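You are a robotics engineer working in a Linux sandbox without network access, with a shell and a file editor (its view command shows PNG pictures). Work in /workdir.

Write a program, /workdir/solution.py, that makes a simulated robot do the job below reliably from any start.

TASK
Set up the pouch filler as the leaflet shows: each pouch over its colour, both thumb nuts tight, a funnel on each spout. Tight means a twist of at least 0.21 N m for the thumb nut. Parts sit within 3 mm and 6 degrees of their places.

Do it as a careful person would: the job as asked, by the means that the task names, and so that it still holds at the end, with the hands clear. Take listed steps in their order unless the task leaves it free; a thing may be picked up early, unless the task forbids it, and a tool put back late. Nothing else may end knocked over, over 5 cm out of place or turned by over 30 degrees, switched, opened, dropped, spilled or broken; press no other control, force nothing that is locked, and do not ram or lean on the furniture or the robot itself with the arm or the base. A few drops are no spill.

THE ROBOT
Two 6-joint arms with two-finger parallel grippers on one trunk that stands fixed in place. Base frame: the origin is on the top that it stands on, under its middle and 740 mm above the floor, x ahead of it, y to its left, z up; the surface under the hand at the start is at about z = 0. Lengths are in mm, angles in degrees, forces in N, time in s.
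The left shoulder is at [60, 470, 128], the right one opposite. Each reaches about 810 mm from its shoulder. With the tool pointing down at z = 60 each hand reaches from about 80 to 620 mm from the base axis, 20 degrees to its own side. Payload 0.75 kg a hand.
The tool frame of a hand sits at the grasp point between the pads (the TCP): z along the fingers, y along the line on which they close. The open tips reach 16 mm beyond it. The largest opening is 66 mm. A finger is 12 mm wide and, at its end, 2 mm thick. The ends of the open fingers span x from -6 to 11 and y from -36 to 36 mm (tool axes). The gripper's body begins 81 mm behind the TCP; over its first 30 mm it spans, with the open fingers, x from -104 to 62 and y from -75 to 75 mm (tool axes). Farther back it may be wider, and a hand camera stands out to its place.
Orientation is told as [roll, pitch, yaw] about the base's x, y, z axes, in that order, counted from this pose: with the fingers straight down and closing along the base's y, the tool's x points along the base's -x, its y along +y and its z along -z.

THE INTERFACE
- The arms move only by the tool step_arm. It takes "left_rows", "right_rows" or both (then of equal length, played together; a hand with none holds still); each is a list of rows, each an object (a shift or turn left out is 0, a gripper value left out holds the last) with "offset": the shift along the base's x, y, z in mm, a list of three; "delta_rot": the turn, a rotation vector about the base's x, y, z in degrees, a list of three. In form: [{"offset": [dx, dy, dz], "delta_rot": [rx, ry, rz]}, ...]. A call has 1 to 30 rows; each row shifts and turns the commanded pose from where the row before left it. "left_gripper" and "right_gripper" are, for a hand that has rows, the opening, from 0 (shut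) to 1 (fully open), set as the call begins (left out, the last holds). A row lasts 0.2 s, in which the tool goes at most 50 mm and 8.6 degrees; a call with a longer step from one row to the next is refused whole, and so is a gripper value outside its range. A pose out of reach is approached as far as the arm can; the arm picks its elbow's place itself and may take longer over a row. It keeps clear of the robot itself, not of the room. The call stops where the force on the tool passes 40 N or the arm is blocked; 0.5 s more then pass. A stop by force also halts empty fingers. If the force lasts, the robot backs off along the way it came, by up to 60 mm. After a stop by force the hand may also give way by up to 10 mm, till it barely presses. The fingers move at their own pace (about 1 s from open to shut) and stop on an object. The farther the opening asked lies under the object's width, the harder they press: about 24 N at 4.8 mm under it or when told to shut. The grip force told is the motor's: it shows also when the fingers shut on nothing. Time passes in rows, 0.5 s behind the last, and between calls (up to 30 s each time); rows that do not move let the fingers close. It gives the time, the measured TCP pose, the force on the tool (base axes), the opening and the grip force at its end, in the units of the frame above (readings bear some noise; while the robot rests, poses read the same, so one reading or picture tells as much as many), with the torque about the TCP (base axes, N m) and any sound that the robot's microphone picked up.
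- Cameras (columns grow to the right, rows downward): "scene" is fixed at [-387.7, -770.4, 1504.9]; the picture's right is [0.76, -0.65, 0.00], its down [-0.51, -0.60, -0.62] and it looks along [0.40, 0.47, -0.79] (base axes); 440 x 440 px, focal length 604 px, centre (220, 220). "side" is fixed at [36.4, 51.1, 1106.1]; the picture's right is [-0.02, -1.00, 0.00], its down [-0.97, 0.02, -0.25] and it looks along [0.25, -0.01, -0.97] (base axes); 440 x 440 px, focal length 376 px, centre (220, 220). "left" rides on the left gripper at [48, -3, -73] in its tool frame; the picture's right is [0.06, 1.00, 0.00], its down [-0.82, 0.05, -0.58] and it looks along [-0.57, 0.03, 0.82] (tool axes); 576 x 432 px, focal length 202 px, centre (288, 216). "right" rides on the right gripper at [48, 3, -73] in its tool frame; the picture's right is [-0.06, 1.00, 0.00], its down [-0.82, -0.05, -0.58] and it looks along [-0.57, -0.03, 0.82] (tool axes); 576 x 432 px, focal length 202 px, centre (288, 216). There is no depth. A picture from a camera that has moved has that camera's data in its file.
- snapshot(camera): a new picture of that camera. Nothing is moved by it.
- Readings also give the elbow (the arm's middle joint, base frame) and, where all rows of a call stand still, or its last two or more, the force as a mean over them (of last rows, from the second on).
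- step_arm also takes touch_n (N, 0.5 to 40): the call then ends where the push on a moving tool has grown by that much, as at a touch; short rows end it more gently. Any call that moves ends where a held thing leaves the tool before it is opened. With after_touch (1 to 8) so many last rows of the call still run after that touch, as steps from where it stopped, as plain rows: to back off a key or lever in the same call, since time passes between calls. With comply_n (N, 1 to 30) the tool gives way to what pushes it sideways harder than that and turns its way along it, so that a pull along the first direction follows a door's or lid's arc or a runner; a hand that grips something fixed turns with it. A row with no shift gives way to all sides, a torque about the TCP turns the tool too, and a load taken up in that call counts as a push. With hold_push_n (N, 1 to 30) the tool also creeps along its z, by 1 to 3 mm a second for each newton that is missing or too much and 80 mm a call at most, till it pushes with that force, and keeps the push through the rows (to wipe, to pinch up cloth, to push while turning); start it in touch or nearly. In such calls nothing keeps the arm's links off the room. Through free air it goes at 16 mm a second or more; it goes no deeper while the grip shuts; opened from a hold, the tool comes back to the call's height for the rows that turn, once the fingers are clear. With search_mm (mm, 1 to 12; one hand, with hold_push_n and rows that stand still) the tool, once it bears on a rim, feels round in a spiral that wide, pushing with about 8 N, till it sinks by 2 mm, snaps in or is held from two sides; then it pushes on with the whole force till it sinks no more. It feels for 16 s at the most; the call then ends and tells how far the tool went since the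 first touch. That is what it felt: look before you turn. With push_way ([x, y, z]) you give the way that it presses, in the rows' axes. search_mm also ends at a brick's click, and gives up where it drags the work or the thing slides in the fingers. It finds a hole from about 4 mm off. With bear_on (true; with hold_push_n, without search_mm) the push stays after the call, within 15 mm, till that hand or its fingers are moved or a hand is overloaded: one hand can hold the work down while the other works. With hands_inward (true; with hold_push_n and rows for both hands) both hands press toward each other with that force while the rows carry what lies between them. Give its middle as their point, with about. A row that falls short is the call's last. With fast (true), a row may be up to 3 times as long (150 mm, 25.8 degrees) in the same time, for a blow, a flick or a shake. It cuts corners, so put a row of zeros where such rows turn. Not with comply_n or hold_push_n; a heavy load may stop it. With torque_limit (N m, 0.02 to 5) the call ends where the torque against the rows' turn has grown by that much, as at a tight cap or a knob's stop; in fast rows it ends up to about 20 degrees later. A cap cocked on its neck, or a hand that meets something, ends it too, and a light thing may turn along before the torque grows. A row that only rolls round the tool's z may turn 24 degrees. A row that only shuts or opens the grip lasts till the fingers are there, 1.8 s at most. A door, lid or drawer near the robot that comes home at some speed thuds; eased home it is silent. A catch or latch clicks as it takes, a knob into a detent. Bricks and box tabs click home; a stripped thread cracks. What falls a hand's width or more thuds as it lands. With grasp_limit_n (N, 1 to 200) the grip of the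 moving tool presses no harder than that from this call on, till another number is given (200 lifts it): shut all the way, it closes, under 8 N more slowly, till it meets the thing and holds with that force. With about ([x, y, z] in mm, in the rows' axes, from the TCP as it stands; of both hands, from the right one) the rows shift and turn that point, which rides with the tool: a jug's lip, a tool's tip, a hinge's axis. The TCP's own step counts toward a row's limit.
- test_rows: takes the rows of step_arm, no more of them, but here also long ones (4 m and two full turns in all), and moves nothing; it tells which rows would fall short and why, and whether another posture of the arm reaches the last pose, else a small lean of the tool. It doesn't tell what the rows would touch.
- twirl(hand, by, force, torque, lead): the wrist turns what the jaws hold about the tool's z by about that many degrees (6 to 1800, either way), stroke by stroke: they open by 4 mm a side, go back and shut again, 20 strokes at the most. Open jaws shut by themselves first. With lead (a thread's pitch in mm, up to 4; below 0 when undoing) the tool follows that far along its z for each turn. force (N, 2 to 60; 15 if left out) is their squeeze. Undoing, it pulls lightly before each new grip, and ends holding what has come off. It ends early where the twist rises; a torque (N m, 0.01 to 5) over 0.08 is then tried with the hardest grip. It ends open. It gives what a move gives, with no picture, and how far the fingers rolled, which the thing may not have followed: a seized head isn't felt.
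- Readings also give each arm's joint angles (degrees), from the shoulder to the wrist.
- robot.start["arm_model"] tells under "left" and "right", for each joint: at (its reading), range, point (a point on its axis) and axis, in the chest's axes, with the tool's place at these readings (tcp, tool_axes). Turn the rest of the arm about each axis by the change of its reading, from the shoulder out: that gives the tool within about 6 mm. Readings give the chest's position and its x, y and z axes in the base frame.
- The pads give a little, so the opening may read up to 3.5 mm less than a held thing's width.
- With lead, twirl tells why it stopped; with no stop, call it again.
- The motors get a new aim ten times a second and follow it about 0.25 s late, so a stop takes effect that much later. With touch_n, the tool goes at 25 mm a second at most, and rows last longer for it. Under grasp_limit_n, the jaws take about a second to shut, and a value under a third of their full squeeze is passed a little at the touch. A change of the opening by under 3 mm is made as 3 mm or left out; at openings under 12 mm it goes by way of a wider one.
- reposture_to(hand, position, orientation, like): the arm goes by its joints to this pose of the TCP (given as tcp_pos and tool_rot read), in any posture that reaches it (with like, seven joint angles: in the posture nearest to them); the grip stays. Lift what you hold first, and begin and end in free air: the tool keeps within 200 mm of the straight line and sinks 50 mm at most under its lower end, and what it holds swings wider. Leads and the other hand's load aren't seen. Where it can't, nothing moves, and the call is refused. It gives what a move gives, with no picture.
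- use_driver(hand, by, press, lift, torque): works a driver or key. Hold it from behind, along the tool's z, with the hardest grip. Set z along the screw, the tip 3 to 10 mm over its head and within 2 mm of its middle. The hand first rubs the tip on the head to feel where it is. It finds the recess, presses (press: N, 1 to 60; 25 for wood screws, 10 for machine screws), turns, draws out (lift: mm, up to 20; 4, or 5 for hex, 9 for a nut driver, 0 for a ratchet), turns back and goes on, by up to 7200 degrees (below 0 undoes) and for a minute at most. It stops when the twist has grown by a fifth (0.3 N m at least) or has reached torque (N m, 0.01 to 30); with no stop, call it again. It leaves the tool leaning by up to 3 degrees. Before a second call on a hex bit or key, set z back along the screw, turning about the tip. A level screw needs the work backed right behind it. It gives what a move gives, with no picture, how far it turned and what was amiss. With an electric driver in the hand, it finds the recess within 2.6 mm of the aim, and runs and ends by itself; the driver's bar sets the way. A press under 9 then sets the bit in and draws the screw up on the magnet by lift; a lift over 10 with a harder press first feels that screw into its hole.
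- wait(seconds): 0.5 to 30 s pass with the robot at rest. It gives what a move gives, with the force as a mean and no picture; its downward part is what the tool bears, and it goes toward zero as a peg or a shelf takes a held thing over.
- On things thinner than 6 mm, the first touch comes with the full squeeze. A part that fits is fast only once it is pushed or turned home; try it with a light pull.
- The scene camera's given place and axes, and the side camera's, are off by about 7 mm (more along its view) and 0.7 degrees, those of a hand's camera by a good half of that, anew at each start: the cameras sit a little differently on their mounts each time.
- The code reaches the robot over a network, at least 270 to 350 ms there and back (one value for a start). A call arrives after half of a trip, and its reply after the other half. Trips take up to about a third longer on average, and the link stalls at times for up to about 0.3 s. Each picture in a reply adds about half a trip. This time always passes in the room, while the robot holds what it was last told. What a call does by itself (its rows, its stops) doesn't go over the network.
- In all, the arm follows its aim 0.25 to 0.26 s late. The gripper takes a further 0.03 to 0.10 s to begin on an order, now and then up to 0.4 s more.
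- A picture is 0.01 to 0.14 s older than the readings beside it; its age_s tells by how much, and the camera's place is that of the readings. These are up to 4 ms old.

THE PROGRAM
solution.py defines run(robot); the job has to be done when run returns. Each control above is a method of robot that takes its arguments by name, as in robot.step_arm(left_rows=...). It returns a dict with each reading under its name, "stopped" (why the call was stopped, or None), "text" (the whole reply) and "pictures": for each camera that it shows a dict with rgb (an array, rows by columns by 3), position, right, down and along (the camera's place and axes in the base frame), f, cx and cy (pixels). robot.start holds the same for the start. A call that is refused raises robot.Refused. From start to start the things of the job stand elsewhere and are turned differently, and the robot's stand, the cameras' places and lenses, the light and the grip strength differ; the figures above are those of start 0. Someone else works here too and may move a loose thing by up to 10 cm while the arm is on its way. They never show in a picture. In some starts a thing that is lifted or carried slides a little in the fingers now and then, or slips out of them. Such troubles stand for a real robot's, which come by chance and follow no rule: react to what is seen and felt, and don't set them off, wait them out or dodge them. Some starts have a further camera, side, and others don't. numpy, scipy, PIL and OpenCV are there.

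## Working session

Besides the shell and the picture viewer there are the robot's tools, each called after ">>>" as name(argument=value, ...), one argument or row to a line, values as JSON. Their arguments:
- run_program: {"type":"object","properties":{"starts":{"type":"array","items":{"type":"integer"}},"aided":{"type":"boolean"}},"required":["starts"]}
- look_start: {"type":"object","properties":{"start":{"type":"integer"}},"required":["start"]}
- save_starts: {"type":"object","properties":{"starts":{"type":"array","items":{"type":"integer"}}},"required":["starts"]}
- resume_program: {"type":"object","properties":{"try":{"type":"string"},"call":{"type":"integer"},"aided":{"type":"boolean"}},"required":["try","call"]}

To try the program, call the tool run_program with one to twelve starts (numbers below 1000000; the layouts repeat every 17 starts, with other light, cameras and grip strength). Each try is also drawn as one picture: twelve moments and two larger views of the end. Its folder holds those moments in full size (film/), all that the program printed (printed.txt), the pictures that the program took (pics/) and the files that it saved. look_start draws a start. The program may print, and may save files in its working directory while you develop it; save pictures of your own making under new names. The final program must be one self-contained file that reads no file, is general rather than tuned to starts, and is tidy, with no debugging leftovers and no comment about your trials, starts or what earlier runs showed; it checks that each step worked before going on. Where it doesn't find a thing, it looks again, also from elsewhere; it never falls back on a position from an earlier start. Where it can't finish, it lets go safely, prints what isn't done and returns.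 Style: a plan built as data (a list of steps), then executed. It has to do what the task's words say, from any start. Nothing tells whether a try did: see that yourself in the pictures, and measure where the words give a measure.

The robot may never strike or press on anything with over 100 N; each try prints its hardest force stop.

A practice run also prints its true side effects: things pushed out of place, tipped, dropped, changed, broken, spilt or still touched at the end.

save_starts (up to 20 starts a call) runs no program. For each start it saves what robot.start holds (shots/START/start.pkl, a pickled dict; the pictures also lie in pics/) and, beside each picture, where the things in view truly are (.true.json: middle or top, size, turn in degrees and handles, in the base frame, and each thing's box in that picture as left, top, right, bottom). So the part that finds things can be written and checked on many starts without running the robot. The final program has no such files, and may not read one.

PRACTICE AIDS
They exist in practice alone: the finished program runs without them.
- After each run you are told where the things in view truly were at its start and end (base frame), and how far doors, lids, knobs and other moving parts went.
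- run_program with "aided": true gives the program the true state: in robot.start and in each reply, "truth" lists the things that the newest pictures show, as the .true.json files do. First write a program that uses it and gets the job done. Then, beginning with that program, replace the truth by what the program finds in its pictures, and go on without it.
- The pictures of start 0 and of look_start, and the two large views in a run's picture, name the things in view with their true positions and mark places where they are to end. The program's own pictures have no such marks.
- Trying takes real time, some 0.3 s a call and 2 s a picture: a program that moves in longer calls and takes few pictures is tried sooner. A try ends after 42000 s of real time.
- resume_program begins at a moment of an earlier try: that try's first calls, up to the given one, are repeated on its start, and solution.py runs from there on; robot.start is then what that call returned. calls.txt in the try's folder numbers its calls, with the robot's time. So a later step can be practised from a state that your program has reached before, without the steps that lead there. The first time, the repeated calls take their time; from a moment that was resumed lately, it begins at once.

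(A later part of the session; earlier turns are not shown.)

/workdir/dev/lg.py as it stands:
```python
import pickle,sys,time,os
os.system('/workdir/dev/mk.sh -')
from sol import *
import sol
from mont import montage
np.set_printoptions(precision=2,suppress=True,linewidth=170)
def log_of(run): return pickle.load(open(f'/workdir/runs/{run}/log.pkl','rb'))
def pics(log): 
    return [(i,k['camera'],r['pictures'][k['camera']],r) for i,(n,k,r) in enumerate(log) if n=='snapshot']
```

```bash
cd /workdir/dev; cat src/i_run.py tracing.py harness.py mk.sh calls.py inhand.py o.sh tm.py br.py
```

```text
# ------------------------------------------------------------------------- the plan

class Seat:
    """The step that seats a part at a pose on the stand; the seat's mouth is depth above it."""

    def __init__(self, name, at, depth):
        self.name, self.at, self.depth = name, at, depth
        self.words = "seating the %s at %+.0f mm along the stand" % (name, at[X, 3])
        self.thing, self.rounds = None, 0

    def done(self, bench):
        return self.thing in bench.seated

    def advance(self, bench, plan):
        move, final = next_move(bench, plan, self)
        print("STEP" if final else "RELAY", move.thing.name, move.arm.hand, "%.1f" % move.cost, move.pick[:2, 3].round(), move.place[:2, 3].round(), "lean %.0f" % (180 - tilt_of(move.place)))  #D
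        pick(bench, move)
        if not final:
            return put_down(bench, move)
        seat(bench, move, self.depth)
        if sits(bench, move.arm, move.thing, move.target, min(0.35 * self.rounds, 1)):
            self.thing = move.thing
            bench.note_seated(self.thing)
        self.rounds += 1


class Tighten:
    """The step that screws the nut of an earlier step down to a pose on the stand."""

    name = None

    def __init__(self, seating, at):
        self.seating, self.at, self.thing = seating, at, None
        self.words = "tightening the nut at %+.0f mm along the stand" % at[X, 3]

    def done(self, bench):
        return self.thing in bench.seated

    def advance(self, bench, plan):
        nut, target = self.seating.thing, bench.stand.pose @ self.at
        move = bench.planner.move(bench.arms, nut, nut.pose)
        if not move:
            raise Trouble("no way to the nut was found")
        print("TIGHTEN", move.arm.hand)  #D
        nut.pose[Z, 3] = (bench.stand.pose @ bench.seated[nut])[Z, 3]
        approach(bench, move._replace(pick=above(move.pick, target[Z, 3] + 1 - nut.pose[Z, 3])))
        screw_down(move.arm)
        let_go(move.arm, "nut")
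        if sits(bench, move.arm, nut, target):
            self.thing = nut
        bench.note_seated(nut)


class Inspect:
    """The step that checks, with each hand's camera, that all seated parts are still there."""

    name, words = None, "checking the finished filler"

    def __init__(self):
        self.checked = None

    def done(self, bench):
        return self.checked == set(bench.seated)

    def advance(self, bench, plan):
        self.checked = set(bench.seated)
        x, y = bench.stand.pose[:2, 3]
        for arm in bench.arms:
            bench.travel(arm, station(arm, (x - 90, y * arm.side + 70, 270, 0, 0, 0)), 66)
            view = bench.look(arm)
            for thing in bench.seated:
                share, size = support([view], bench.scene, thing)
                print(" %s %.2f/%d" % (thing.name[:3], share, size), end="")  #D
                if share < 0.25 and size > 8:
                    raise Trouble("a %s has left its seat" % thing.name)


def slot_colours(views, stand):
    """Reads the strips on the stand's side: which pouch belongs over each slot."""
    greenness = np.zeros(len(SLOTS_X))
    for view, side in itertools.product(views, (-1, 1)):
        points = carry(stand.pose, np.array([[(x + dx, 65.5 * side, 7) for dx in (-15, 0, 15)] for x in SLOTS_X]))
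        pixels, depth = view.project(points)
        facing = side * (view.camera[:3, 3] - stand.pose[:3, 3]) @ stand.pose[:3, 1] > 100
        shown = facing & (depth > 20) & (pixels > 0).all(-1) & (pixels < view.size).all(-1)
        greenness += (shown * (view.share("kale", pixels) - view.share("carrot", pixels))).sum(1)
    print("greenness", greenness)  #D
    return ["kale" if rank < 2 else "carrot" for rank in np.argsort(np.argsort(-greenness))]


def make_plan(colours):
    """The leaflet's steps, in its order."""
    bridge_top = POST_SHOULDER + BRIDGE_THICK
    plan = [Seat("rack", shift(z=8), 6)]
    plan += [Seat(colour, shift(x, 0, 12) @ spin(Z, 90), 36) for colour in POUCHES
             for x, marked in zip(SLOTS_X[::-1], colours[::-1]) if marked == colour]
    plan.append(Seat("bridge", shift(z=POST_SHOULDER), POST_TOP - POST_SHOULDER))
    for x in (POST_X, -POST_X):
        plan.append(Seat("nut", shift(x, 0, POST_TOP - 4.6), 4.6))
        plan.append(Tighten(plan[-1], shift(x, 0, bridge_top)))
    plan += [Seat("funnel", shift(x, 0, bridge_top - 9.5), 11) for x in SLOTS_X]
    return plan + [Inspect()]


def best_move(bench, later, things, target):
    """The next move that gets one of the things to the target, and whether it ends there.

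    later is the planner for the scene in which the part is to be seated.
    """
    direct = cheapest(later.move(bench.arms, thing, target) for thing in things)
    if direct and direct.cost < 5:
        return direct, True
    relay = cheapest(bench.planner.relay(bench.arms, thing, target, later.without(thing)) for thing in things)
    if direct and not (relay and relay.cost < direct.cost - 1.5):
        return direct, True
    return relay, False


def early_move(bench, plan):
    """Thinks the plan through; gives a move for a part that the earlier ones would shut in."""
    later, spoken_for = bench.planner, []
    for step in plan:
        things = [thing for thing in bench.loose(step.name) if thing not in spoken_for]
        if step.done(bench) or not things:
            continue
        target = bench.stand.pose @ step.at
        if step.name in ("bridge", "nut"):
            move, final = best_move(bench, later, things, target)
            if move and not final:
                return move
        else:
            move = cheapest(later.move(bench.arms, thing, target) for thing in things)
        thing = move.thing if move else things[0]
        spoken_for.append(thing)
        later = Planner(bench.room, later.without(thing).things + [Thing(thing.name, thing.shape, target)])
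    return None


def next_move(bench, plan, step):
    """The next move toward seating the step's part, and whether it ends in the seat."""
    things, target = bench.loose(step.name), bench.stand.pose @ step.at
    if not things:
        raise Trouble("no loose %s was found" % step.name)
    things = [thing for thing in things if overlap(thing, Thing(step.name, thing.shape, target))] or things
    move, final = early_move(bench, plan) if step is plan[0] else None, False
    if not move:
        move, final = best_move(bench, bench.planner, things, target)
    if not move:
        raise Trouble("no way to take the %s was found" % step.name)
    return move, final


def free_hand(bench):
    """Takes the working hand up out of whatever it was doing, and sets its load on the table."""
    arm = bench.busy
    if not arm:
        return
    if arm.held:
        arm.grip(0)
        if arm.opening < PARTS[arm.held.name].width - 6:
            bench.forget(arm.held)
            arm.held = None
    if not arm.held:
        arm.relax()
        arm.grip(min(arm.opening + 14, 66))
    arm.rise(8, 22, HOVER)
    if arm.held:
        put_down(bench, bench.planner.set_aside(arm, bench.planner))


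def execute(bench, plan):
    """Works through the plan; after trouble it looks the table over again and takes the step up afresh."""
    rounds, shaken = Counter(), False
    while True:
        step = next((step for step in plan if not step.done(bench)), None)
        if not shaken: checkpoint(bench, plan)  #D
        rounds[step] += 1
        if step is None or rounds[step] > 10:
            return
        try:
            if shaken:
                free_hand(bench)
                bench.survey_again()
                shaken = False
                if rounds[step] > 5: return  #D
            else:
                step.advance(bench, plan)
        except Trouble as trouble:
            print("Trouble in %s: %s" % (step.words, trouble))
            shaken = True


def run(robot):
    bench = Bench(robot)
    if RESUME: return execute(*restore(bench))  #D
    views = bench.first_survey()
    bench.note_stand()
    trace_scene(bench)  #D
    plan = make_plan(slot_colours(views, bench.stand))
    execute(bench, plan)
    bench.park()
    for step in plan:
        if not step.done(bench):
            print("Not done:", step.words)


TR=[]
def draw(v,scene,k=1,reach=2.5):
    im=cv2.resize(v.image[...,:3].astype(np.uint8),None,fx=k,fy=k,interpolation=cv2.INTER_CUBIC)
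    for t in scene+v.fingers:
        if t.bearer not in(None,v.arm) or t.name=='leaflet': continue
        m=v.match(t,scene,reach)
        if m:
            for p,f,o in zip(v.project(m.points)[0],m.found,m.offsets):
                cv2.circle(im,tuple(np.round(((p+.5)*k-.5)*8).astype(int)),7 if k>1 else 5,(0,255,0) if f and abs(o)<.7 else (255,255,0) if f else (255,0,0),-1,shift=3)
    return im
TN={'funnel':'small funnel','kale':'kale pouch','carrot':'carrot pouch'}
def err(t,p):
    mid=carry(p,t.shape.middle[None])[0]
    c=[x for x in LOG.truth or [] if TN.get(t.name,t.name) in x['name']]
    if not c: return ''
    c=min(c,key=lambda x:norm(x['centre']-mid)); d=(heading_of(p)-c['yaw']+90)%180-90
    return ' e%s y%.1f t%.1f/%s'%((mid-c['centre']-GAUGE).round(1),d if t.shape.period>45 else 0,tilt_of(p),c['tilt'])
GAUGE=np.zeros(3)
def trace(bench,view,*things):
    out=''; tag=__import__('sys')._getframe(2).f_code.co_name
    if tag=='seat' or tag=='sits': things=(max([bench.stand,*bench.seated],key=lambda t:support([view],bench.scene,t)[1]),)+things
    for t in things:
        if t: out+=' %s s%.2f/%d'%(t.name,*support([view],bench.scene,t))+err(t,view.tool@t.pose if t.bearer else t.pose)
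    n=len(LOG.log)-1+BASE; print(' %d %s'%(n,tag),out,'slip',view.arm.slip.round(1))
    cv2.imwrite('t%03d_%s.jpg'%(n,tag),draw(view,bench.scene,2)[...,::-1])
def trace_survey(t,share,size):
    if share<.6: print('  survey',t.name,t.middle.round(),'%.2f/%d'%(share,size))
def trace_scene(b):
    global GAUGE
    c=[x for e in LOG.log if isinstance(e[2],dict) for x in e[2].get('truth') or [] if 'stand' in x['name']]
    if c and b.stand: GAUGE=np.r_[(b.stand.middle-c[-1]['centre'])[:2],0]
    print('scene',*['%s%s%s'%(t.name[:3],t.middle[:2].round().astype(int),'T%d'%tilt_of(t.pose) if tilt_of(t.pose)>3 else '') for t in b.scene if t not in b.seated and t.name in KINDS],'gauge',GAUGE[:2].round(1))
BASE=0
def checkpoint(b,plan):
    n=len(LOG.log)-1+BASE; i=lambda t:b.scene.index(t) if t in b.scene else None
    D=dict(n=n,gauge=GAUGE,arms=[{k:v for k,v in a.__dict__.items() if k not in('robot','held')} for a in b.arms],busy=b.busy and b.busy.hand,
      scene=[(t.name,t.pose,t.shape.corners if t.name=='leaflet' else None) for t in b.scene],seated={i(t):p for t,p in b.seated.items()},
      room={k:v for k,v in b.room.__dict__.items() if k!='leaflets'},plan=[(s.name,i(getattr(s,'thing',None))) for s in plan])
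    _pk.dump(D,open('cp%03d.pkl'%n,'wb')); print('cp',n,end=' ')
def restore(b,path=None):
    global GAUGE,BASE
    D=_pk.load(open(path or RESUME,'rb')); GAUGE=D['gauge']; BASE=D['n']
    for a,d in zip(b.arms,D['arms']): a.__dict__.update(d)
    b.busy=next((a for a in b.arms if a.hand==D['busy']),None)
    b.scene=[Thing(n,Shape(('pale',c)) if n=='leaflet' else KINDS[n][0],p) for n,p,c in D['scene']]
    b.seated={b.scene[i]:p for i,p in D['seated'].items()}; b.stand=b.loose('stand')[0]
    b.room=Room.__new__(Room); b.room.__dict__.update(D['room'])
    plan=make_plan(['carrot','carrot','kale','kale'])
    for s,(n,i) in zip(plan,D['plan']): s.thing=None if i is None else b.scene[i]
    return b,plan


import pickle as _pk, time as _time, traceback as _tb, builtins as _bi
np.set_printoptions(precision=2,suppress=True,linewidth=170)
_OUT=open('out.txt','w')
def print(*a,**k):
    _bi.print(*a,**k,file=_OUT,flush=True)
    if str(a[0] if a else '').startswith(('Trouble','Not done','Traceback','VERDICT')): _bi.print('%d:'%(len(LOG.log)-1+BASE),*a)
class Logged:
    def __init__(s,robot):
        s._r=robot; s.start=robot.start; s.Refused=robot.Refused; s.log=[('start',{},robot.start)]; s.truth={}
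    def __getattr__(s,n):
        f=getattr(s._r,n)
        def g(**k):
            try: r=f(**k)
            except s.Refused as e:
                s.log.append((n,k,str(e))); raise
            s.log.append((n,k,r))
            if r.get('truth'): s.truth=r['truth']
            return r
        return g
def verdict(T):
    st=[t for t in T if 'stand' in t['name']]
    if not st: return ''
    S=shift(*st[0]['centre'][:2],0)@spin(Z,st[0]['yaw']%180); out=[]
    for t in T:
        k=[k for k in ('rack','bridge','pouch','nut','small funnel') if k in t['name']]
        if not k: continue
        k=k[0]; p=carry(inv(S),np.array([t['centre']]))[0]
        xs={'rack':[0],'bridge':[0],'nut':[-150,150]}.get(k,SLOTS_X); x=min(xs,key=lambda x:abs(x-p[0]))
        d=p-(x,0,{'rack':28,'bridge':124,'pouch':72,'nut':139}.get(k,148)); y=(t['yaw']-st[0]['yaw']+90*(k=='pouch')+90)%180-90 if k in('rack','bridge','pouch') else 0
        out.append('%s%.1f%s%s'%(k[-6:][0],norm(d),'y%d'%y if abs(y)>1 else '','t%d'%t['tilt'] if t['tilt']>1 else ''))
    return ' '.join(out)
_run=run
def run(robot):
    r=Logged(robot); globals()['LOG']=r; t0=_time.process_time()
    try: _run(r)
    except Exception: print('Traceback',_tb.format_exc()[-900:])
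    finally: _pk.dump(r.log,open('log.pkl','wb'))
    print('VERDICT',verdict(r.truth),'cpu %.0f'%(_time.process_time()-t0))
#!/bin/bash
# mk.sh - : only sol.py ; mk.sh final ; mk.sh dbg [run cp] 
cd /workdir/dev
( cat src/*.py tracing.py; echo "RESUME=None"; echo "import pickle as _pk" ) > sol.py
case "$1" in
 final) cat src/*.py | grep -v '#D$' > ../solution.py;;
 dbg) ( cat src/*.py tracing.py; if [ -n "$2" ]; then printf "RESUME='/workdir/runs/$2/cp%03d.pkl'\n" $3; else echo "RESUME=None"; fi; cat harness.py ) > ../solution.py;;
esac
from lg import *
L=log_of(sys.argv[1]); a,b=int(sys.argv[2]),int(sys.argv[3])
for i,(n,k,r) in list(enumerate(L))[a:b]:
    if isinstance(r,str): print(i,n,'REFUSED',r); continue
    h=k.get('hand') or ('left' if 'left_rows' in k else 'right')
    if n=='snapshot': print(i,'snap'); continue
    rows=k.get(h+'_rows',[]); tot=np.sum([x['offset'] for x in rows],0) if rows else ''
    ex={a:b for a,b in r.items() if not a.startswith(('left','right','chest','text','truth','pictures','time')) and b is not None}
    print(i,n[:4],h[0],len(rows),tot,{a:(round(b,2) if isinstance(b,float) else b) for a,b in k.items() if 'rows' not in a and a not in('hand','like','position','orientation') and b is not None} or '','t%.0f'%r['time'],r[h+'_tcp_pos'],r[h+'_force'],'w',r[h+'_gripper_width'],r[h+'_finger_force'],ex or '')
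    if len(sys.argv)>4: print('    ',r['text'][:int(sys.argv[4])].replace('\n',' | '))
from lg import *
run=sys.argv[1]; name=sys.argv[2]; L=log_of(run); prev=None
import pickle,glob
D=pickle.load(open(sorted(glob.glob(f'/workdir/runs/{run}/cp*.pkl'))[0],'rb'))
class R: start=L[0][2]
A={h:Arm(R,h) for h in('left','right')}
for d in D['arms']: A[d['hand']].error=d['error']
for i,(n,k,r) in enumerate(L):
    if n!='step_arm' or not isinstance(r,dict): continue
    h='left' if 'left_rows' in k else 'right'; a=A[h]; a.note(r); T=a.true_tool(a.joints)
    c=[t for t in r.get('truth') or [] if name in t['name'] and norm(t['centre']-T[:3,3])<90]
    if not c or a.opening>float(sys.argv[3]): prev=None; continue
    t=min(c,key=lambda t:norm(t['centre']-T[:3,3])); hy=np.degrees(np.arctan2(T[1,1],T[0,1]))
    if prev is None: print('--')
    prev=1
    print(i,h[0],'w%.1f'%a.opening,'rel',carry(inv(T),np.array([t['centre']])+np.r_[D['gauge']])[0].round(1),'yaw-closing %.1f'%((t['yaw']-hy+90)%180-90),'yaw',t['yaw'],'tilt',t['tilt'],'lean %.0f'%(180-tilt_of(T)),t['centre'])
#!/bin/bash
# o.sh RUN from to : part of out.txt
awk -v a=$2 -v b=$3 '{n=0; if(match($0,/^ [0-9]+ /)) n=$1; if(match($0,/^cp [0-9]+/)) n=$2; if(n) c=n; if(c>=a && c<=b) print}' /workdir/runs/$1/out.txt | sed 's/  */ /g; s/\[ /[/g; s/ \]/]/g' | cut -c1-${4:-200}
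import sys,glob,cv2
from mont import montage
run=sys.argv[1]; F=sorted(glob.glob(f'/workdir/runs/{run}/t*.jpg'))
ns=[int(x) for x in sys.argv[2].split(',')]
F=[f for f in F if int(f.split('/t')[-1].split('_')[0]) in ns]
box=eval(sys.argv[3]) if len(sys.argv)>3 else (0,0,576,432); sc=float(sys.argv[4]) if len(sys.argv)>4 else .5
montage([cv2.imread(f)[2*box[1]:2*box[3],2*box[0]:2*box[2],::-1] for f in F],'/workdir/v/a.png',min(3,len(F)),sc,[f.split('/')[-1] for f in F])
from lg import *
class R:
    def __init__(s,L): s.start=L[0][2]
def surveyed(run):
    f='/tmp/sv_%s.pkl'%run; L=log_of(run); b=Bench(R(L)); V=[]
    for a in b.arms:
        P=[p[2] for p in pics(L) if p[1]==a.hand][:12]; a.tone=table_tone(P); V+=[View(a,p,66) for p in P]
    b.interpret(V); return b,V,L
if __name__=='__main__':
  for run in ('008_start0','008_start2','008_start13'):
    b,V,L=surveyed(run)
    for name,pts in (('rack',[(x,y,40.3) for x in np.linspace(-110,110,20) for y in(-49.5,49.5)]),('stand',[(x,y,14) for x in np.linspace(-110,110,20) for y in(-58,58)]+[(x,y,14) for x in(-130,130) for y in range(-50,50,10)])):
        t=b.loose(name)[0]; out=[]
        for v in V:
            p,d=v.project(carry(t.pose,np.array(pts))); ok=(d>20)&(d<350)&(p>3).all(1)&(p<(570,400)).all(1)
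            ok[ok]=v.open_area()[p[ok,1].astype(int),p[ok,0].astype(int)]>0
            if ok.sum()>8:
                g=v.image[...,:3].mean(2); ref=np.percentile(g[v.colours['table']>200],60); x=sample(g,p[ok][None])[0]/ref
                out.append('%.2f-%.2f'%tuple(np.percentile(x,[25,85])))
        print(run,name,int(ref),*out)
```

```bash
cd /workdir/dev; ./o.sh 018_start0 100 520; echo ======; python calls.py 018_start0 352 366 600
```

```text
 101 approach nut s0.90/28 e[-1.5 0.9 0.4] y0.0 t0.0/0 slip [-2.4 0.3 -0.8 -0. -0.5 -0.2]
 104 approach nut s0.97/29 e[-1.6 0.8 0.8] y0.0 t0.0/0 slip [-2.4 -0. -0.4 0.2 -0.4 -0.2]
 gripped 27.9 [0.7 -0.3 -1.1] 23.8
 refit 0.94>0.94 kept
 111 pick nut s0.94/16 e[-2.7 0.4 1.2] y0.0 t0.5/0 slip [-2.7 0.2 -0.6 -0.3 -0.5 -0.1]
 115 put_down nut s0.94/16 e[-2.6 1.4 1.8] y0.0 t0.6/0 slip [-2.5 1.8 1. 0. -0.2 0.2]
 126 put_down nut s0.82/28 e[-1.5 1.3 0.4] y0.0 t0.0/0 slip [-2.5 1.8 1. -0. -0.1 0.1]
cp 127 STEP rack left 0.9 [292. 374.] [359. 47.] lean 0
 131 approach rack s0.99/95 e[-3. 0.5 0.5] y0.4 t0.0/0 slip [-4.1 0.1 0.3 -0.1 -0.1 -0.2]
 134 approach rack s0.99/78 e[-1.2 0.5 0.4] y0.5 t0.0/0 slip [-2.3 -0.1 0.2 0. 0.2 -0.1]
 136 approach rack s0.98/62 e[-1.4 0.4 0.4] y0.5 t0.0/0 slip [-2.8 0.2 0.1 -0.1 0.2 -0.1]
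 gripped 16.6 [-0.1 0.1 -0.9] 24.0
 refit 0.92>0.97 kept
 143 pick rack s0.92/37 e[-3.1 -0.7 -2.2] y0.5 t0.8/0 slip [-3.6 -0.6 -2.4 -0.3 -0.5 -0.]
 refit 0.53>0.74 kept
 149 seat stand s0.59/36 e[0. 0. -0.8] y0.5 t0.1/0 rack s0.53/37 e[-1.6 -1.6 7.3] y0.1 t1.3/1 slip [0. -2.1 0.2 -0. -0. -0.5]
 refit 0.47>0.68 [-0.6 -0.2 -6.4 -0.2 1.3 -0.]
 152 seat stand s0.96/25 e[0. 0. -0.8] y0.5 t0.1/0 rack s0.70/42 e[-1. 0.6 3.2] y-0.2 t1.3/0 slip [-0.2 0.1 2.3 -0.1 -0.2 -0.]
 over [0.5 -0. 11.1] z3 [1.7 0.1 3.9] press [1.1 0.2 2.8]
 164 sits stand s0.99/71 e[0. 0. -0.8] y0.5 t0.1/0 rack s0.69/84 e[-0.2 0.2 0.2] y0.5 t0.1/0 slip [0.8 0.4 0.3 0. 0.2 -0.]
 result [-0.2 0.2 0.1 -0.1 0.1 0.1]
cp 165 STEP kale left 0.1 [118. 61.] [361. 131.] lean 10
 169 approach kale s0.85/72 e[-2.5 0.2 -0.7] y0.4 t0.0/0 slip [-1.8 2. 1. 0. -0.3 0.2]
 172 approach kale s0.87/82 e[-2.3 0.1 -0.8] y0.2 t0.0/0 slip [-1.8 2. 0.5 0. -0.3 0.2]
 175 approach kale s0.87/82 e[-2.3 0.2 -0.8] y0.0 t0.0/0 slip [-1.6 2.2 0.4 -0. -0.3 0.2]
 gripped 11.3 [-0.5 0.1 1.3] 8.1
 184 pick kale s0.69/65 e[-3.2 0.6 0.8] y-0.0 t0.4/1 slip [-2. 1.8 1.4 0.1 -0.2 0.3]
 refit 0.58>0.72 kept
 189 seat stand s0.70/54 e[0. 0. -0.8] y0.5 t0.1/0 kale s0.58/53 e[-0.5 0.1 -0.9] y-0.9 t0.8/1 slip [0.9 1.1 -0.5 -0.1 0.2 -0.]
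 192 seat stand s0.68/52 e[0. 0. -0.8] y0.5 t0.1/0 kale s0.63/53 e[-0.8 0.6 -0.7] y-0.6 t0.2/1 slip [0.2 1.3 -0.1 -0. 0.1 -0.1]
 over [-0.8 0.3 39.8] z3 [-0.2 -0. 3.6] press [0.9 -0.7 -1.]
 211 sits rack s0.96/46 e[-0. 0. 0.2] y0.5 t0.1/0 kale s0.90/36 e[-0.2 0.8 -0.8] y-1.2 t0.1/0 slip [0. 1.3 -0.3 -0. 0.1 -0.1]
 result [0. -0.7 0.1 -0. 0. 1.3]
cp 212 STEP kale right 0.9 [445. -313.] [362. 71.] lean 40
 216 approach kale s0.96/53 e[0.9 -0.4 -0.9] y-0.8 t0.0/0 slip [-0.1 0. -0.1 -0.2 0.1 -0.]
 218 approach kale s0.98/57 e[1.1 -0.3 -0.9] y-0.9 t0.0/0 slip [-0. -0. 0.2 -0.2 0.1 0.]
 220 approach kale s0.97/64 e[1.4 0. -0.9] y-1.4 t0.0/0 slip [-0. -0. 0. -0.1 0.1 0.]
 gripped 11.3 [1.1 -1. -1.] 8.4
 227 pick kale s0.77/64 e[1.1 -0.6 -0.3] y-0.7 t0.0/1 slip [0. 0. 0. 0. 0. 0.]
 232 seat rack s0.59/15 e[-0. 0. 0.2] y0.5 t0.1/0 kale s0.63/61 e[0.1 0.4 -1.6] y-0.6 t0.3/1 slip [-0.2 0.1 -0.4 0.2 0.1 -0.1]
 235 seat rack s0.58/22 e[-0. 0. 0.2] y0.5 t0.1/0 kale s0.61/60 e[-0.2 1.1 -1.3] y-0.5 t0.2/0 slip [-0.8 0.2 -0.8 0.3 -0. -0.1]
 over [-0.8 0.1 38.2] z3 [0.5 0.4 2.4] press [3.5 2.3 -1.4]
 255 sits kale s0.95/44 e[-0.2 0.8 -0.8] y-1.2 t0.1/0 kale s0.90/47 e[-0.7 1.2 -0.8] y-0.9 t0.1/0 slip [-0.7 0.2 0.4 -0.1 -0. -0.1]
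 result [2.1 0.8 0.1 -0. 0. 1.6]
cp 256 STEP kale left 0.0 [365. 80.] [363. 80.] lean 0
 260 approach kale s0.76/31 e[-1.3 2.1 -0.9] y-1.1 t0.1/0 slip [-0. 0.7 -0.8 0. -0.1 -0.1]
 263 approach kale s0.87/30 e[-1. 2. -1.2] y-1.1 t0.1/0 slip [0.1 0.5 -0.3 0. 0.1 -0.1]
 266 approach kale s0.94/26 e[-0.6 2.3 -1.1] y-0.8 t0.1/0 slip [0.1 0.5 0. -0. 0.1 -0.1]
 gripped 11.5 [-0.3 -0.6 -2.5] 8.3
 274 pick kale s0.63/39 e[0.3 5.2 -1.2] y-0.5 t0.1/0 slip [0.1 1.7 -0.3 -0.1 0.1 -0.]
 278 seat stand s0.83/55 e[0. 0. -0.8] y0.5 t0.1/0 kale s0.64/39 e[-0.2 4.6 -1.5] y-0.7 t0.7/1 slip [0.4 1.3 -0.5 -0. 0. -0.]
 281 seat stand s0.74/62 e[0. 0. -0.8] y0.5 t0.1/0 kale s0.62/40 e[0.5 4.1 -1.2] y-0.4 t0.1/0 slip [0.1 1.3 -0.4 -0. 0. -0.]
 over [0.1 -1. 37.5] z3 [0.3 -0.5 3.3] press [2.1 -0.3 -1.7]
 302 sits stand s0.87/42 e[0. 0. -0.8] y0.5 t0.1/0 kale s0.93/28 e[-0.5 1.5 -1.1] y0.1 t0.1/0 slip [-0.2 0.6 -0.3 -0. -0. -0.1]
 result [0.2 1. -0.2 0. 0. 2.6]
cp 303 STEP carrot right 0.4 [330. -227.] [364. 18.] lean 20
 307 approach carrot s0.82/82 e[0.3 1.1 -0.3] y-0.5 t0.0/0 slip [-1.9 0.1 0.6 -0.1 -0.2 -0.1]
 310 approach carrot s0.86/88 e[0.4 1.1 -0.3] y-0.5 t0.0/0 slip [-1.7 -0. 0.4 -0.1 -0.2 -0.2]
 313 approach carrot s0.80/85 e[0.2 0.9 -0.2] y-0.4 t0.0/0 slip [-1.9 -0.2 0.6 -0.1 -0.1 -0.2]
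 gripped 11.3 [-0.9 -0. -1.] 8.5
 320 pick carrot s0.75/61 e[-0.1 2.4 -0.5] y0.5 t0.2/1 slip [-2.2 0.1 -0.8 0.1 -0.1 -0.1]
 325 seat stand s0.83/40 e[0. 0. -0.8] y0.5 t0.1/0 carrot s0.64/71 e[0.4 3.4 0.3] y-0.3 t0.2/0 slip [-0.4 1.2 0.4 -0.1 -0. 0.]
 327 seat rack s0.78/33 e[-0. 0. 0.2] y0.5 t0.1/0 carrot s0.63/67 e[0.2 3.6 0.3] y0.3 t0.4/0 slip [-0.3 1.3 0.8 -0.2 0.1 -0.1]
 over [-0.1 -0.3 40.3] z3 [-0. 0.7 2.8] press [-0.3 0.9 0.4]
 345 sits rack s0.84/30 e[-0. 0. 0.2] y0.5 t0.1/0 carrot s0.94/41 e[-0.8 1.6 -0.5] y-0.8 t0.1/0 slip [-0.5 1.4 0.6 -0.2 0. -0.1]
 result [0.4 1.1 0.5 -0. 0. 0.7]
cp 346 STEP carrot right 0.1 [146. -306.] [366. -37.] lean 10
 350 approach carrot s0.77/74 e[-1. 0.6 -0.3] y-0.6 t0.0/0 slip [-2.3 0.9 -1.1 0.1 -0. -0.1]
 353 approach carrot s0.80/81 e[-0.7 0.5 -0.2] y-0.5 t0.0/0 slip [-2. 0.8 -0.9 0.1 -0. -0.]
 356 approach carrot s0.83/82 e[-0.8 0.5 0.1] y-0.4 t0.0/0 slip [-1.8 0.9 -0.8 0. -0. -0.]
Trouble in seating the carrot at -86 mm along the stand: the fingers missed the carrot
 survey kale [363. 77. 71.] 0.57/204
 survey funnel [141. 265. 29.] 0.57/257
scene bri[122 -82] sta[363 47] hol[442 344] car[145 -306] nut[218 -87] nut[166 169] fun[664 289] fun[612 439] fun[453 458] fun[141 265] gauge [-4.8 -1.7]
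cp 418 STEP carrot right 0.1 [146. -305.] [366. -37.] lean 10
 421 approach carrot s0.78/73 e[-0.4 0.4 -0.2] y-0.7 t0.0/0 slip [-1.8 0.7 -1. -0.1 -0.1 -0.]
 423 approach carrot s0.82/81 e[-0.1 0.4 -0.] y-0.7 t0.0/0 slip [-1.3 0.8 -1. -0.1 -0.1 -0.]
 426 approach carrot s0.81/82 e[-0.5 0.5 -0.2] y-0.9 t0.0/0 slip [-1.5 0.8 -1.2 -0. -0.2 -0.]
 gripped 11.3 [0.2 -0.7 -1.2] 8.3
 433 pick carrot s0.68/64 e[1.3 -0.1 1.2] y0.4 t0.3/1 slip [-0.9 1. -0.5 -0.1 -0. 0.1]
 437 seat stand s0.87/49 e[0. 0. -0.8] y0.6 t0.1/0 carrot s0.68/46 e[0.7 0.4 -0.1] y0.3 t0.6/1 slip [-0.6 -0.2 0.2 0. -0.1 -0.]
 refit 0.58>0.67 kept
 439 seat stand s0.97/33 e[0. 0. -0.8] y0.6 t0.1/0 carrot s0.58/46 e[0.3 0.6 0.9] y0.4 t0.5/1 slip [-0.6 -0.2 0.4 -0.1 -0.1 -0.]
 over [0.2 0.1 40.8] z3 [-0.3 -0. 3.1] press [0.7 1. -0.7]
 457 sits stand s0.87/44 e[0. 0. -0.8] y0.6 t0.1/0 carrot s0.82/33 e[-1.3 1.4 -0.8] y-1.1 t0.1/0 slip [-0.8 0.2 0.5 -0.1 -0.2 -0.]
 result [1.3 1.9 0.3 0. 0. 1.3]
cp 458 STEP carrot right 0.1 [367. -35.] [366. -37.] lean 10
 461 approach carrot s0.82/34 e[-1.1 1.4 -0.6] y-0.4 t0.1/0 slip [-1. 0.3 0.6 -0.1 -0.2 -0.]
 463 approach carrot s0.84/33 e[-1. 1.4 -0.5] y-0.7 t0.1/0 slip [-1. 0.2 0.5 -0.1 -0.3 -0.]
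 466 approach carrot s0.79/33 e[-1.2 1.4 -0.2] y-1.2 t0.1/0 slip [-1.1 0.2 0.6 -0.1 -0.3 0.]
 gripped 11.3 [0.2 0.3 -0.4] 8.1
 refit 0.59>0.65 kept
 475 pick carrot s0.59/46 e[0.1 1.8 -0.2] y-1.5 t0.3/0 slip [-0.8 -0.3 0.5 -0.1 -0.2 -0.1]
Trouble in seating the carrot at -86 mm along the stand: stopped in row 5 (right hand): the held thing left the tool; the commanded pose is now the measured one
 survey funnel [141. 265. 28.] 0.60/256
scene bri[122 -82] sta[363 47] hol[443 344] nut[218 -87] nut[166 169] fun[665 289] fun[612 439] fun[454 458] fun[141 265] gauge [-4.8 -1.9]
======
352 step r 2 [ 2.77 -0.64 -0.52]  t611 [149.1, -301.7, 147.3] [-0.2, 0.2, 1.6] w 37.8 0.0 
     time: 610.7 | left_tcp_pos: [326.8, 401.7, 303.8] | left_tool_rot: [-0.1, -0.9, 0.3] | left_force: [0.8, -0.8, 1.1] | left_wrist_torque: [-0.03, 0.0, 0.0] | left_gripper_width: 27.1 | left_finger_force: 0.1 | left_joint angles: [14.4, -14.8, 0.0, 91.3, -0.1, 102.7, 14.7] | left_elbow: [41.1, 475.0, 433.0] | right_tcp_pos: [149.1, -301.7, 147.3] | right_tool_rot: [1.1, -9.9, 41.9] | right_force: [-0.2, 0.2, 1.6] | right_wrist_torque: [-0.08, 0.04, -0.04] | right_gripper_width: 37.8 | right_finger_force: 0.0 | right_joint angles: [65.1, -37.9, 0.0, 138.9, -3.0, 69.6, 23.9] | right_elbow: [2.1, -595.0, 401.0] | right joints allow
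353 snap
354 step r 5 [ -1.58   0.44 -11.25]  t613 [147.7, -301.0, 137.4] [0.3, -0.8, 0.6] w 37.8 0.0 
     time: 613.1 | left_tcp_pos: [326.8, 401.7, 303.8] | left_tool_rot: [-0.1, -0.9, 0.3] | left_force: [-0.2, -0.3, -0.6] | left_wrist_torque: [0.0, 0.01, -0.01] | left_gripper_width: 27.1 | left_finger_force: 0.1 | left_joint angles: [14.4, -14.8, 0.0, 91.3, -0.1, 102.7, 14.7] | left_elbow: [41.1, 475.0, 433.0] | right_tcp_pos: [147.7, -301.0, 137.4] | right_tool_rot: [1.2, -10.5, 41.8] | right_force: [0.3, -0.8, 0.6] | right_wrist_torque: [-0.03, 0.07, 0.0] | right_gripper_width: 37.8 | right_finger_force: 0.0 | right_joint angles: [65.9, -37.8, 0.0, 140.8, -3.4, 67.0, 25.0] | right_elbow: [4.0, -595.0, 402.0] | right joints all
355 step r 2 [ 1.45 -0.66 -1.39]  t614 [148.5, -300.7, 135.6] [-0.2, -0.1, 0.9] w 37.8 0.0 
     time: 614.3 | left_tcp_pos: [326.8, 401.7, 303.8] | left_tool_rot: [-0.1, -0.9, 0.3] | left_force: [0.2, 0.1, 0.9] | left_wrist_torque: [-0.01, 0.03, 0.0] | left_gripper_width: 27.1 | left_finger_force: 0.0 | left_joint angles: [14.4, -14.8, 0.0, 91.3, -0.1, 102.7, 14.7] | left_elbow: [41.1, 475.0, 433.0] | right_tcp_pos: [148.5, -300.7, 135.6] | right_tool_rot: [1.2, -10.5, 41.9] | right_force: [-0.2, -0.1, 0.9] | right_wrist_torque: [-0.07, 0.06, -0.04] | right_gripper_width: 37.8 | right_finger_force: 0.0 | right_joint angles: [65.7, -37.6, 0.0, 141.1, -3.4, 66.5, 24.7] | right_elbow: [4.1, -594.0, 402.1] | right joints all
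356 snap
357 step r 2 [-0.88 -0.9  -8.3 ]  t616 [148.1, -301.4, 128.3] [0.9, -0.3, 1.4] w 37.8 0.0 
     time: 616.2 | left_tcp_pos: [327.1, 401.8, 303.6] | left_tool_rot: [-0.1, -0.9, 0.3] | left_force: [0.0, -0.9, 0.0] | left_wrist_torque: [0.01, 0.02, 0.03] | left_gripper_width: 27.1 | left_finger_force: 0.2 | left_joint angles: [14.4, -14.8, 0.0, 91.3, -0.1, 102.7, 14.7] | left_elbow: [41.1, 475.0, 433.0] | right_tcp_pos: [148.1, -301.4, 128.3] | right_tool_rot: [1.2, -10.5, 42.0] | right_force: [0.9, -0.3, 1.4] | right_wrist_torque: [-0.09, 0.06, 0.02] | right_gripper_width: 37.8 | right_finger_force: 0.0 | right_joint angles: [65.7, -37.3, 0.0, 142.4, -3.4, 64.9, 24.7] | right_elbow: [5.1, -593.1, 402.9] | right joints allo
358 step r 2 [ 1.61 -0.74 -7.06]  t617 [149.6, -302.6, 121.0] [-0.3, 0.8, 1.7] w 37.8 0.1 
     time: 617.4 | left_tcp_pos: [327.1, 401.8, 303.6] | left_tool_rot: [-0.1, -0.9, 0.3] | left_force: [0.4, -0.2, 0.1] | left_wrist_torque: [0.03, 0.0, -0.01] | left_gripper_width: 27.1 | left_finger_force: 0.1 | left_joint angles: [14.4, -14.8, 0.0, 91.3, -0.1, 102.7, 14.7] | left_elbow: [41.1, 475.0, 433.0] | right_tcp_pos: [149.6, -302.6, 121.0] | right_tool_rot: [1.1, -10.5, 41.9] | right_force: [-0.3, 0.8, 1.7] | right_wrist_torque: [-0.09, 0.02, 0.01] | right_gripper_width: 37.8 | right_finger_force: 0.1 | right_joint angles: [65.1, -36.9, 0.0, 143.7, -3.4, 63.2, 24.3] | right_elbow: [4.1, -590.1, 403.9] | right joints allo
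359 step r 2 [-1.99  2.57  2.26]  t619 [147.6, -302.1, 119.4] [-0.5, -0.5, -0.5] w 37.8 0.1 
     time: 618.6 | left_tcp_pos: [327.1, 401.9, 303.6] | left_tool_rot: [-0.1, -0.9, 0.3] | left_force: [0.9, -0.4, 0.1] | left_wrist_torque: [-0.01, -0.03, 0.01] | left_gripper_width: 27.1 | left_finger_force: 0.1 | left_joint angles: [14.4, -14.8, 0.0, 91.3, -0.1, 102.7, 14.7] | left_elbow: [41.1, 475.0, 433.0] | right_tcp_pos: [147.6, -302.1, 119.4] | right_tool_rot: [1.2, -9.9, 41.6] | right_force: [-0.5, -0.5, -0.5] | right_wrist_torque: [0.09, -0.05, 0.0] | right_gripper_width: 37.8 | right_finger_force: 0.1 | right_joint angles: [65.5, -36.5, 0.0, 143.7, -3.2, 63.3, 24.9] | right_elbow: [5.9, -589.0, 404.8] | right joints al
360 step r 2 [3.2  0.58 6.16]  t620 [149.1, -302.3, 122.8] [-0.2, -0.1, -0.7] w 37.8 0.0 
     time: 619.8 | left_tcp_pos: [327.0, 401.9, 303.6] | left_tool_rot: [-0.1, -0.9, 0.3] | left_force: [-0.1, 0.0, -0.2] | left_wrist_torque: [0.02, 0.02, -0.01] | left_gripper_width: 27.1 | left_finger_force: 0.0 | left_joint angles: [14.4, -14.8, 0.0, 91.3, -0.1, 102.7, 14.7] | left_elbow: [41.1, 475.0, 433.0] | right_tcp_pos: [149.1, -302.3, 122.8] | right_tool_rot: [1.6, -11.0, 42.0] | right_force: [-0.2, -0.1, -0.7] | right_wrist_torque: [-0.06, 0.03, -0.02] | right_gripper_width: 37.8 | right_finger_force: 0.0 | right_joint angles: [65.0, -37.5, 0.0, 143.7, -3.1, 63.2, 23.9] | right_elbow: [3.1, -593.1, 401.8] | right joints
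361 step r 3 [0. 0. 0.] {'grasp_limit_n': 10, 'right_gripper': 0.0} t623 [149.7, -301.2, 124.8] [1.0, 0.7, -0.2] w 6.7 13.1 
     time: 622.9 | left_tcp_pos: [327.0, 401.9, 303.6] | left_tool_rot: [-0.1, -0.9, 0.3] | left_force: [0.0, -0.2, -0.4] | left_mean force: [0.21, -0.26, 0.06] | left_wrist_torque: [-0.02, 0.02, 0.03] | left_gripper_width: 27.1 | left_finger_force: 0.0 | left_joint angles: [14.4, -14.8, 0.0, 91.3, -0.1, 102.7, 14.7] | left_elbow: [41.1, 475.0, 433.0] | right_tcp_pos: [149.7, -301.2, 124.8] | right_tool_rot: [1.6, -11.7, 42.1] | right_force: [1.0, 0.7, -0.2] | right_mean force: [0.04, 0.05, -0.32] | right_wrist_torque: [-0.12, -0.01, -0.01] | right_gripper_width: 6.7 | right_finger_force: 13.1 | right_joint angles: [65.3, -37.9, 0.
362 step r 3 [0. 0. 0.] {'right_gripper': 0.0} t624 [149.7, -301.1, 124.9] [-0.7, 1.0, -0.3] w 6.1 11.0 
     time: 624.3 | left_tcp_pos: [327.0, 401.9, 303.6] | left_tool_rot: [-0.1, -0.9, 0.3] | left_force: [1.1, -0.3, 0.1] | left_mean force: [0.27, -0.18, -0.09] | left_wrist_torque: [-0.01, 0.02, 0.02] | left_gripper_width: 27.1 | left_finger_force: 0.1 | left_joint angles: [14.4, -14.8, 0.0, 91.3, -0.1, 102.7, 14.7] | left_elbow: [41.1, 475.0, 433.0] | right_tcp_pos: [149.7, -301.1, 124.9] | right_tool_rot: [1.6, -11.7, 42.1] | right_force: [-0.7, 1.0, -0.3] | right_mean force: [0.04, 0.59, 0.18] | right_wrist_torque: [-0.06, 0.01, 0.0] | right_gripper_width: 6.1 | right_finger_force: 11.0 | right_joint angles: [65.2, -37.9, 0.0, 
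363 step r 2 [-0.97  0.05  1.2 ]  t626 [149.7, -301.1, 124.9] [0.6, 0.1, -1.3] w 5.9 11.0 
     time: 625.5 | left_tcp_pos: [327.0, 401.9, 303.6] | left_tool_rot: [-0.2, -0.9, 0.3] | left_force: [0.3, 0.5, -0.5] | left_wrist_torque: [0.02, 0.01, 0.02] | left_gripper_width: 27.1 | left_finger_force: 0.0 | left_joint angles: [14.4, -14.8, 0.0, 91.3, -0.1, 102.7, 14.7] | left_elbow: [41.1, 475.0, 433.0] | right_tcp_pos: [149.7, -301.1, 124.9] | right_tool_rot: [1.6, -11.8, 42.1] | right_force: [0.6, 0.1, -1.3] | right_wrist_torque: [0.04, 0.0, -0.01] | right_gripper_width: 5.9 | right_finger_force: 11.0 | right_joint angles: [65.2, -37.9, 0.0, 143.6, -3.5, 63.0, 24.2] | right_elbow: [1.9, -595.1, 401.1] | right joints allow
364 step r 3 [0. 0. 0.] {'right_gripper': 0.3} t627 [149.4, -300.8, 125.1] [-0.5, 0.1, -1.3] w 19.9 0.1 
     time: 627.1 | left_tcp_pos: [327.0, 401.9, 303.6] | left_tool_rot: [-0.2, -0.9, 0.3] | left_force: [0.2, 0.3, 0.3] | left_mean force: [0.06, -0.03, 0.13] | left_wrist_torque: [0.03, 0.03, 0.05] | left_gripper_width: 27.1 | left_finger_force: 0.0 | left_joint angles: [14.4, -14.8, 0.0, 91.3, -0.1, 102.7, 14.7] | left_elbow: [41.1, 475.0, 433.0] | right_tcp_pos: [149.4, -300.8, 125.1] | right_tool_rot: [1.8, -11.8, 42.1] | right_force: [-0.5, 0.1, -1.3] | right_mean force: [0.54, 0.71, -0.59] | right_wrist_torque: [0.0, 0.0, 0.02] | right_gripper_width: 19.9 | right_finger_force: 0.1 | right_joint angles: [65.2, -37.9, 0.0, 143.
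365 step r 5 [-0.34  0.23 11.08]  t629 [149.4, -301.2, 135.6] [0.6, 1.3, -1.6] w 19.9 0.1 
     time: 628.9 | left_tcp_pos: [327.0, 401.9, 303.6] | left_tool_rot: [-0.2, -0.9, 0.3] | left_force: [-0.1, -0.4, 0.4] | left_wrist_torque: [0.02, 0.0, 0.0] | left_gripper_width: 27.1 | left_finger_force: 0.1 | left_joint angles: [14.4, -14.8, 0.0, 91.3, -0.1, 102.7, 14.7] | left_elbow: [41.1, 475.0, 433.0] | right_tcp_pos: [149.4, -301.2, 135.6] | right_tool_rot: [2.1, -12.4, 42.0] | right_force: [0.6, 1.3, -1.6] | right_wrist_torque: [0.06, -0.04, 0.0] | right_gripper_width: 19.9 | right_finger_force: 0.1 | right_joint angles: [65.2, -39.3, 0.0, 142.3, -3.3, 64.9, 24.0] | right_elbow: [-0.1, -601.0, 398.0] | right joints allow
```

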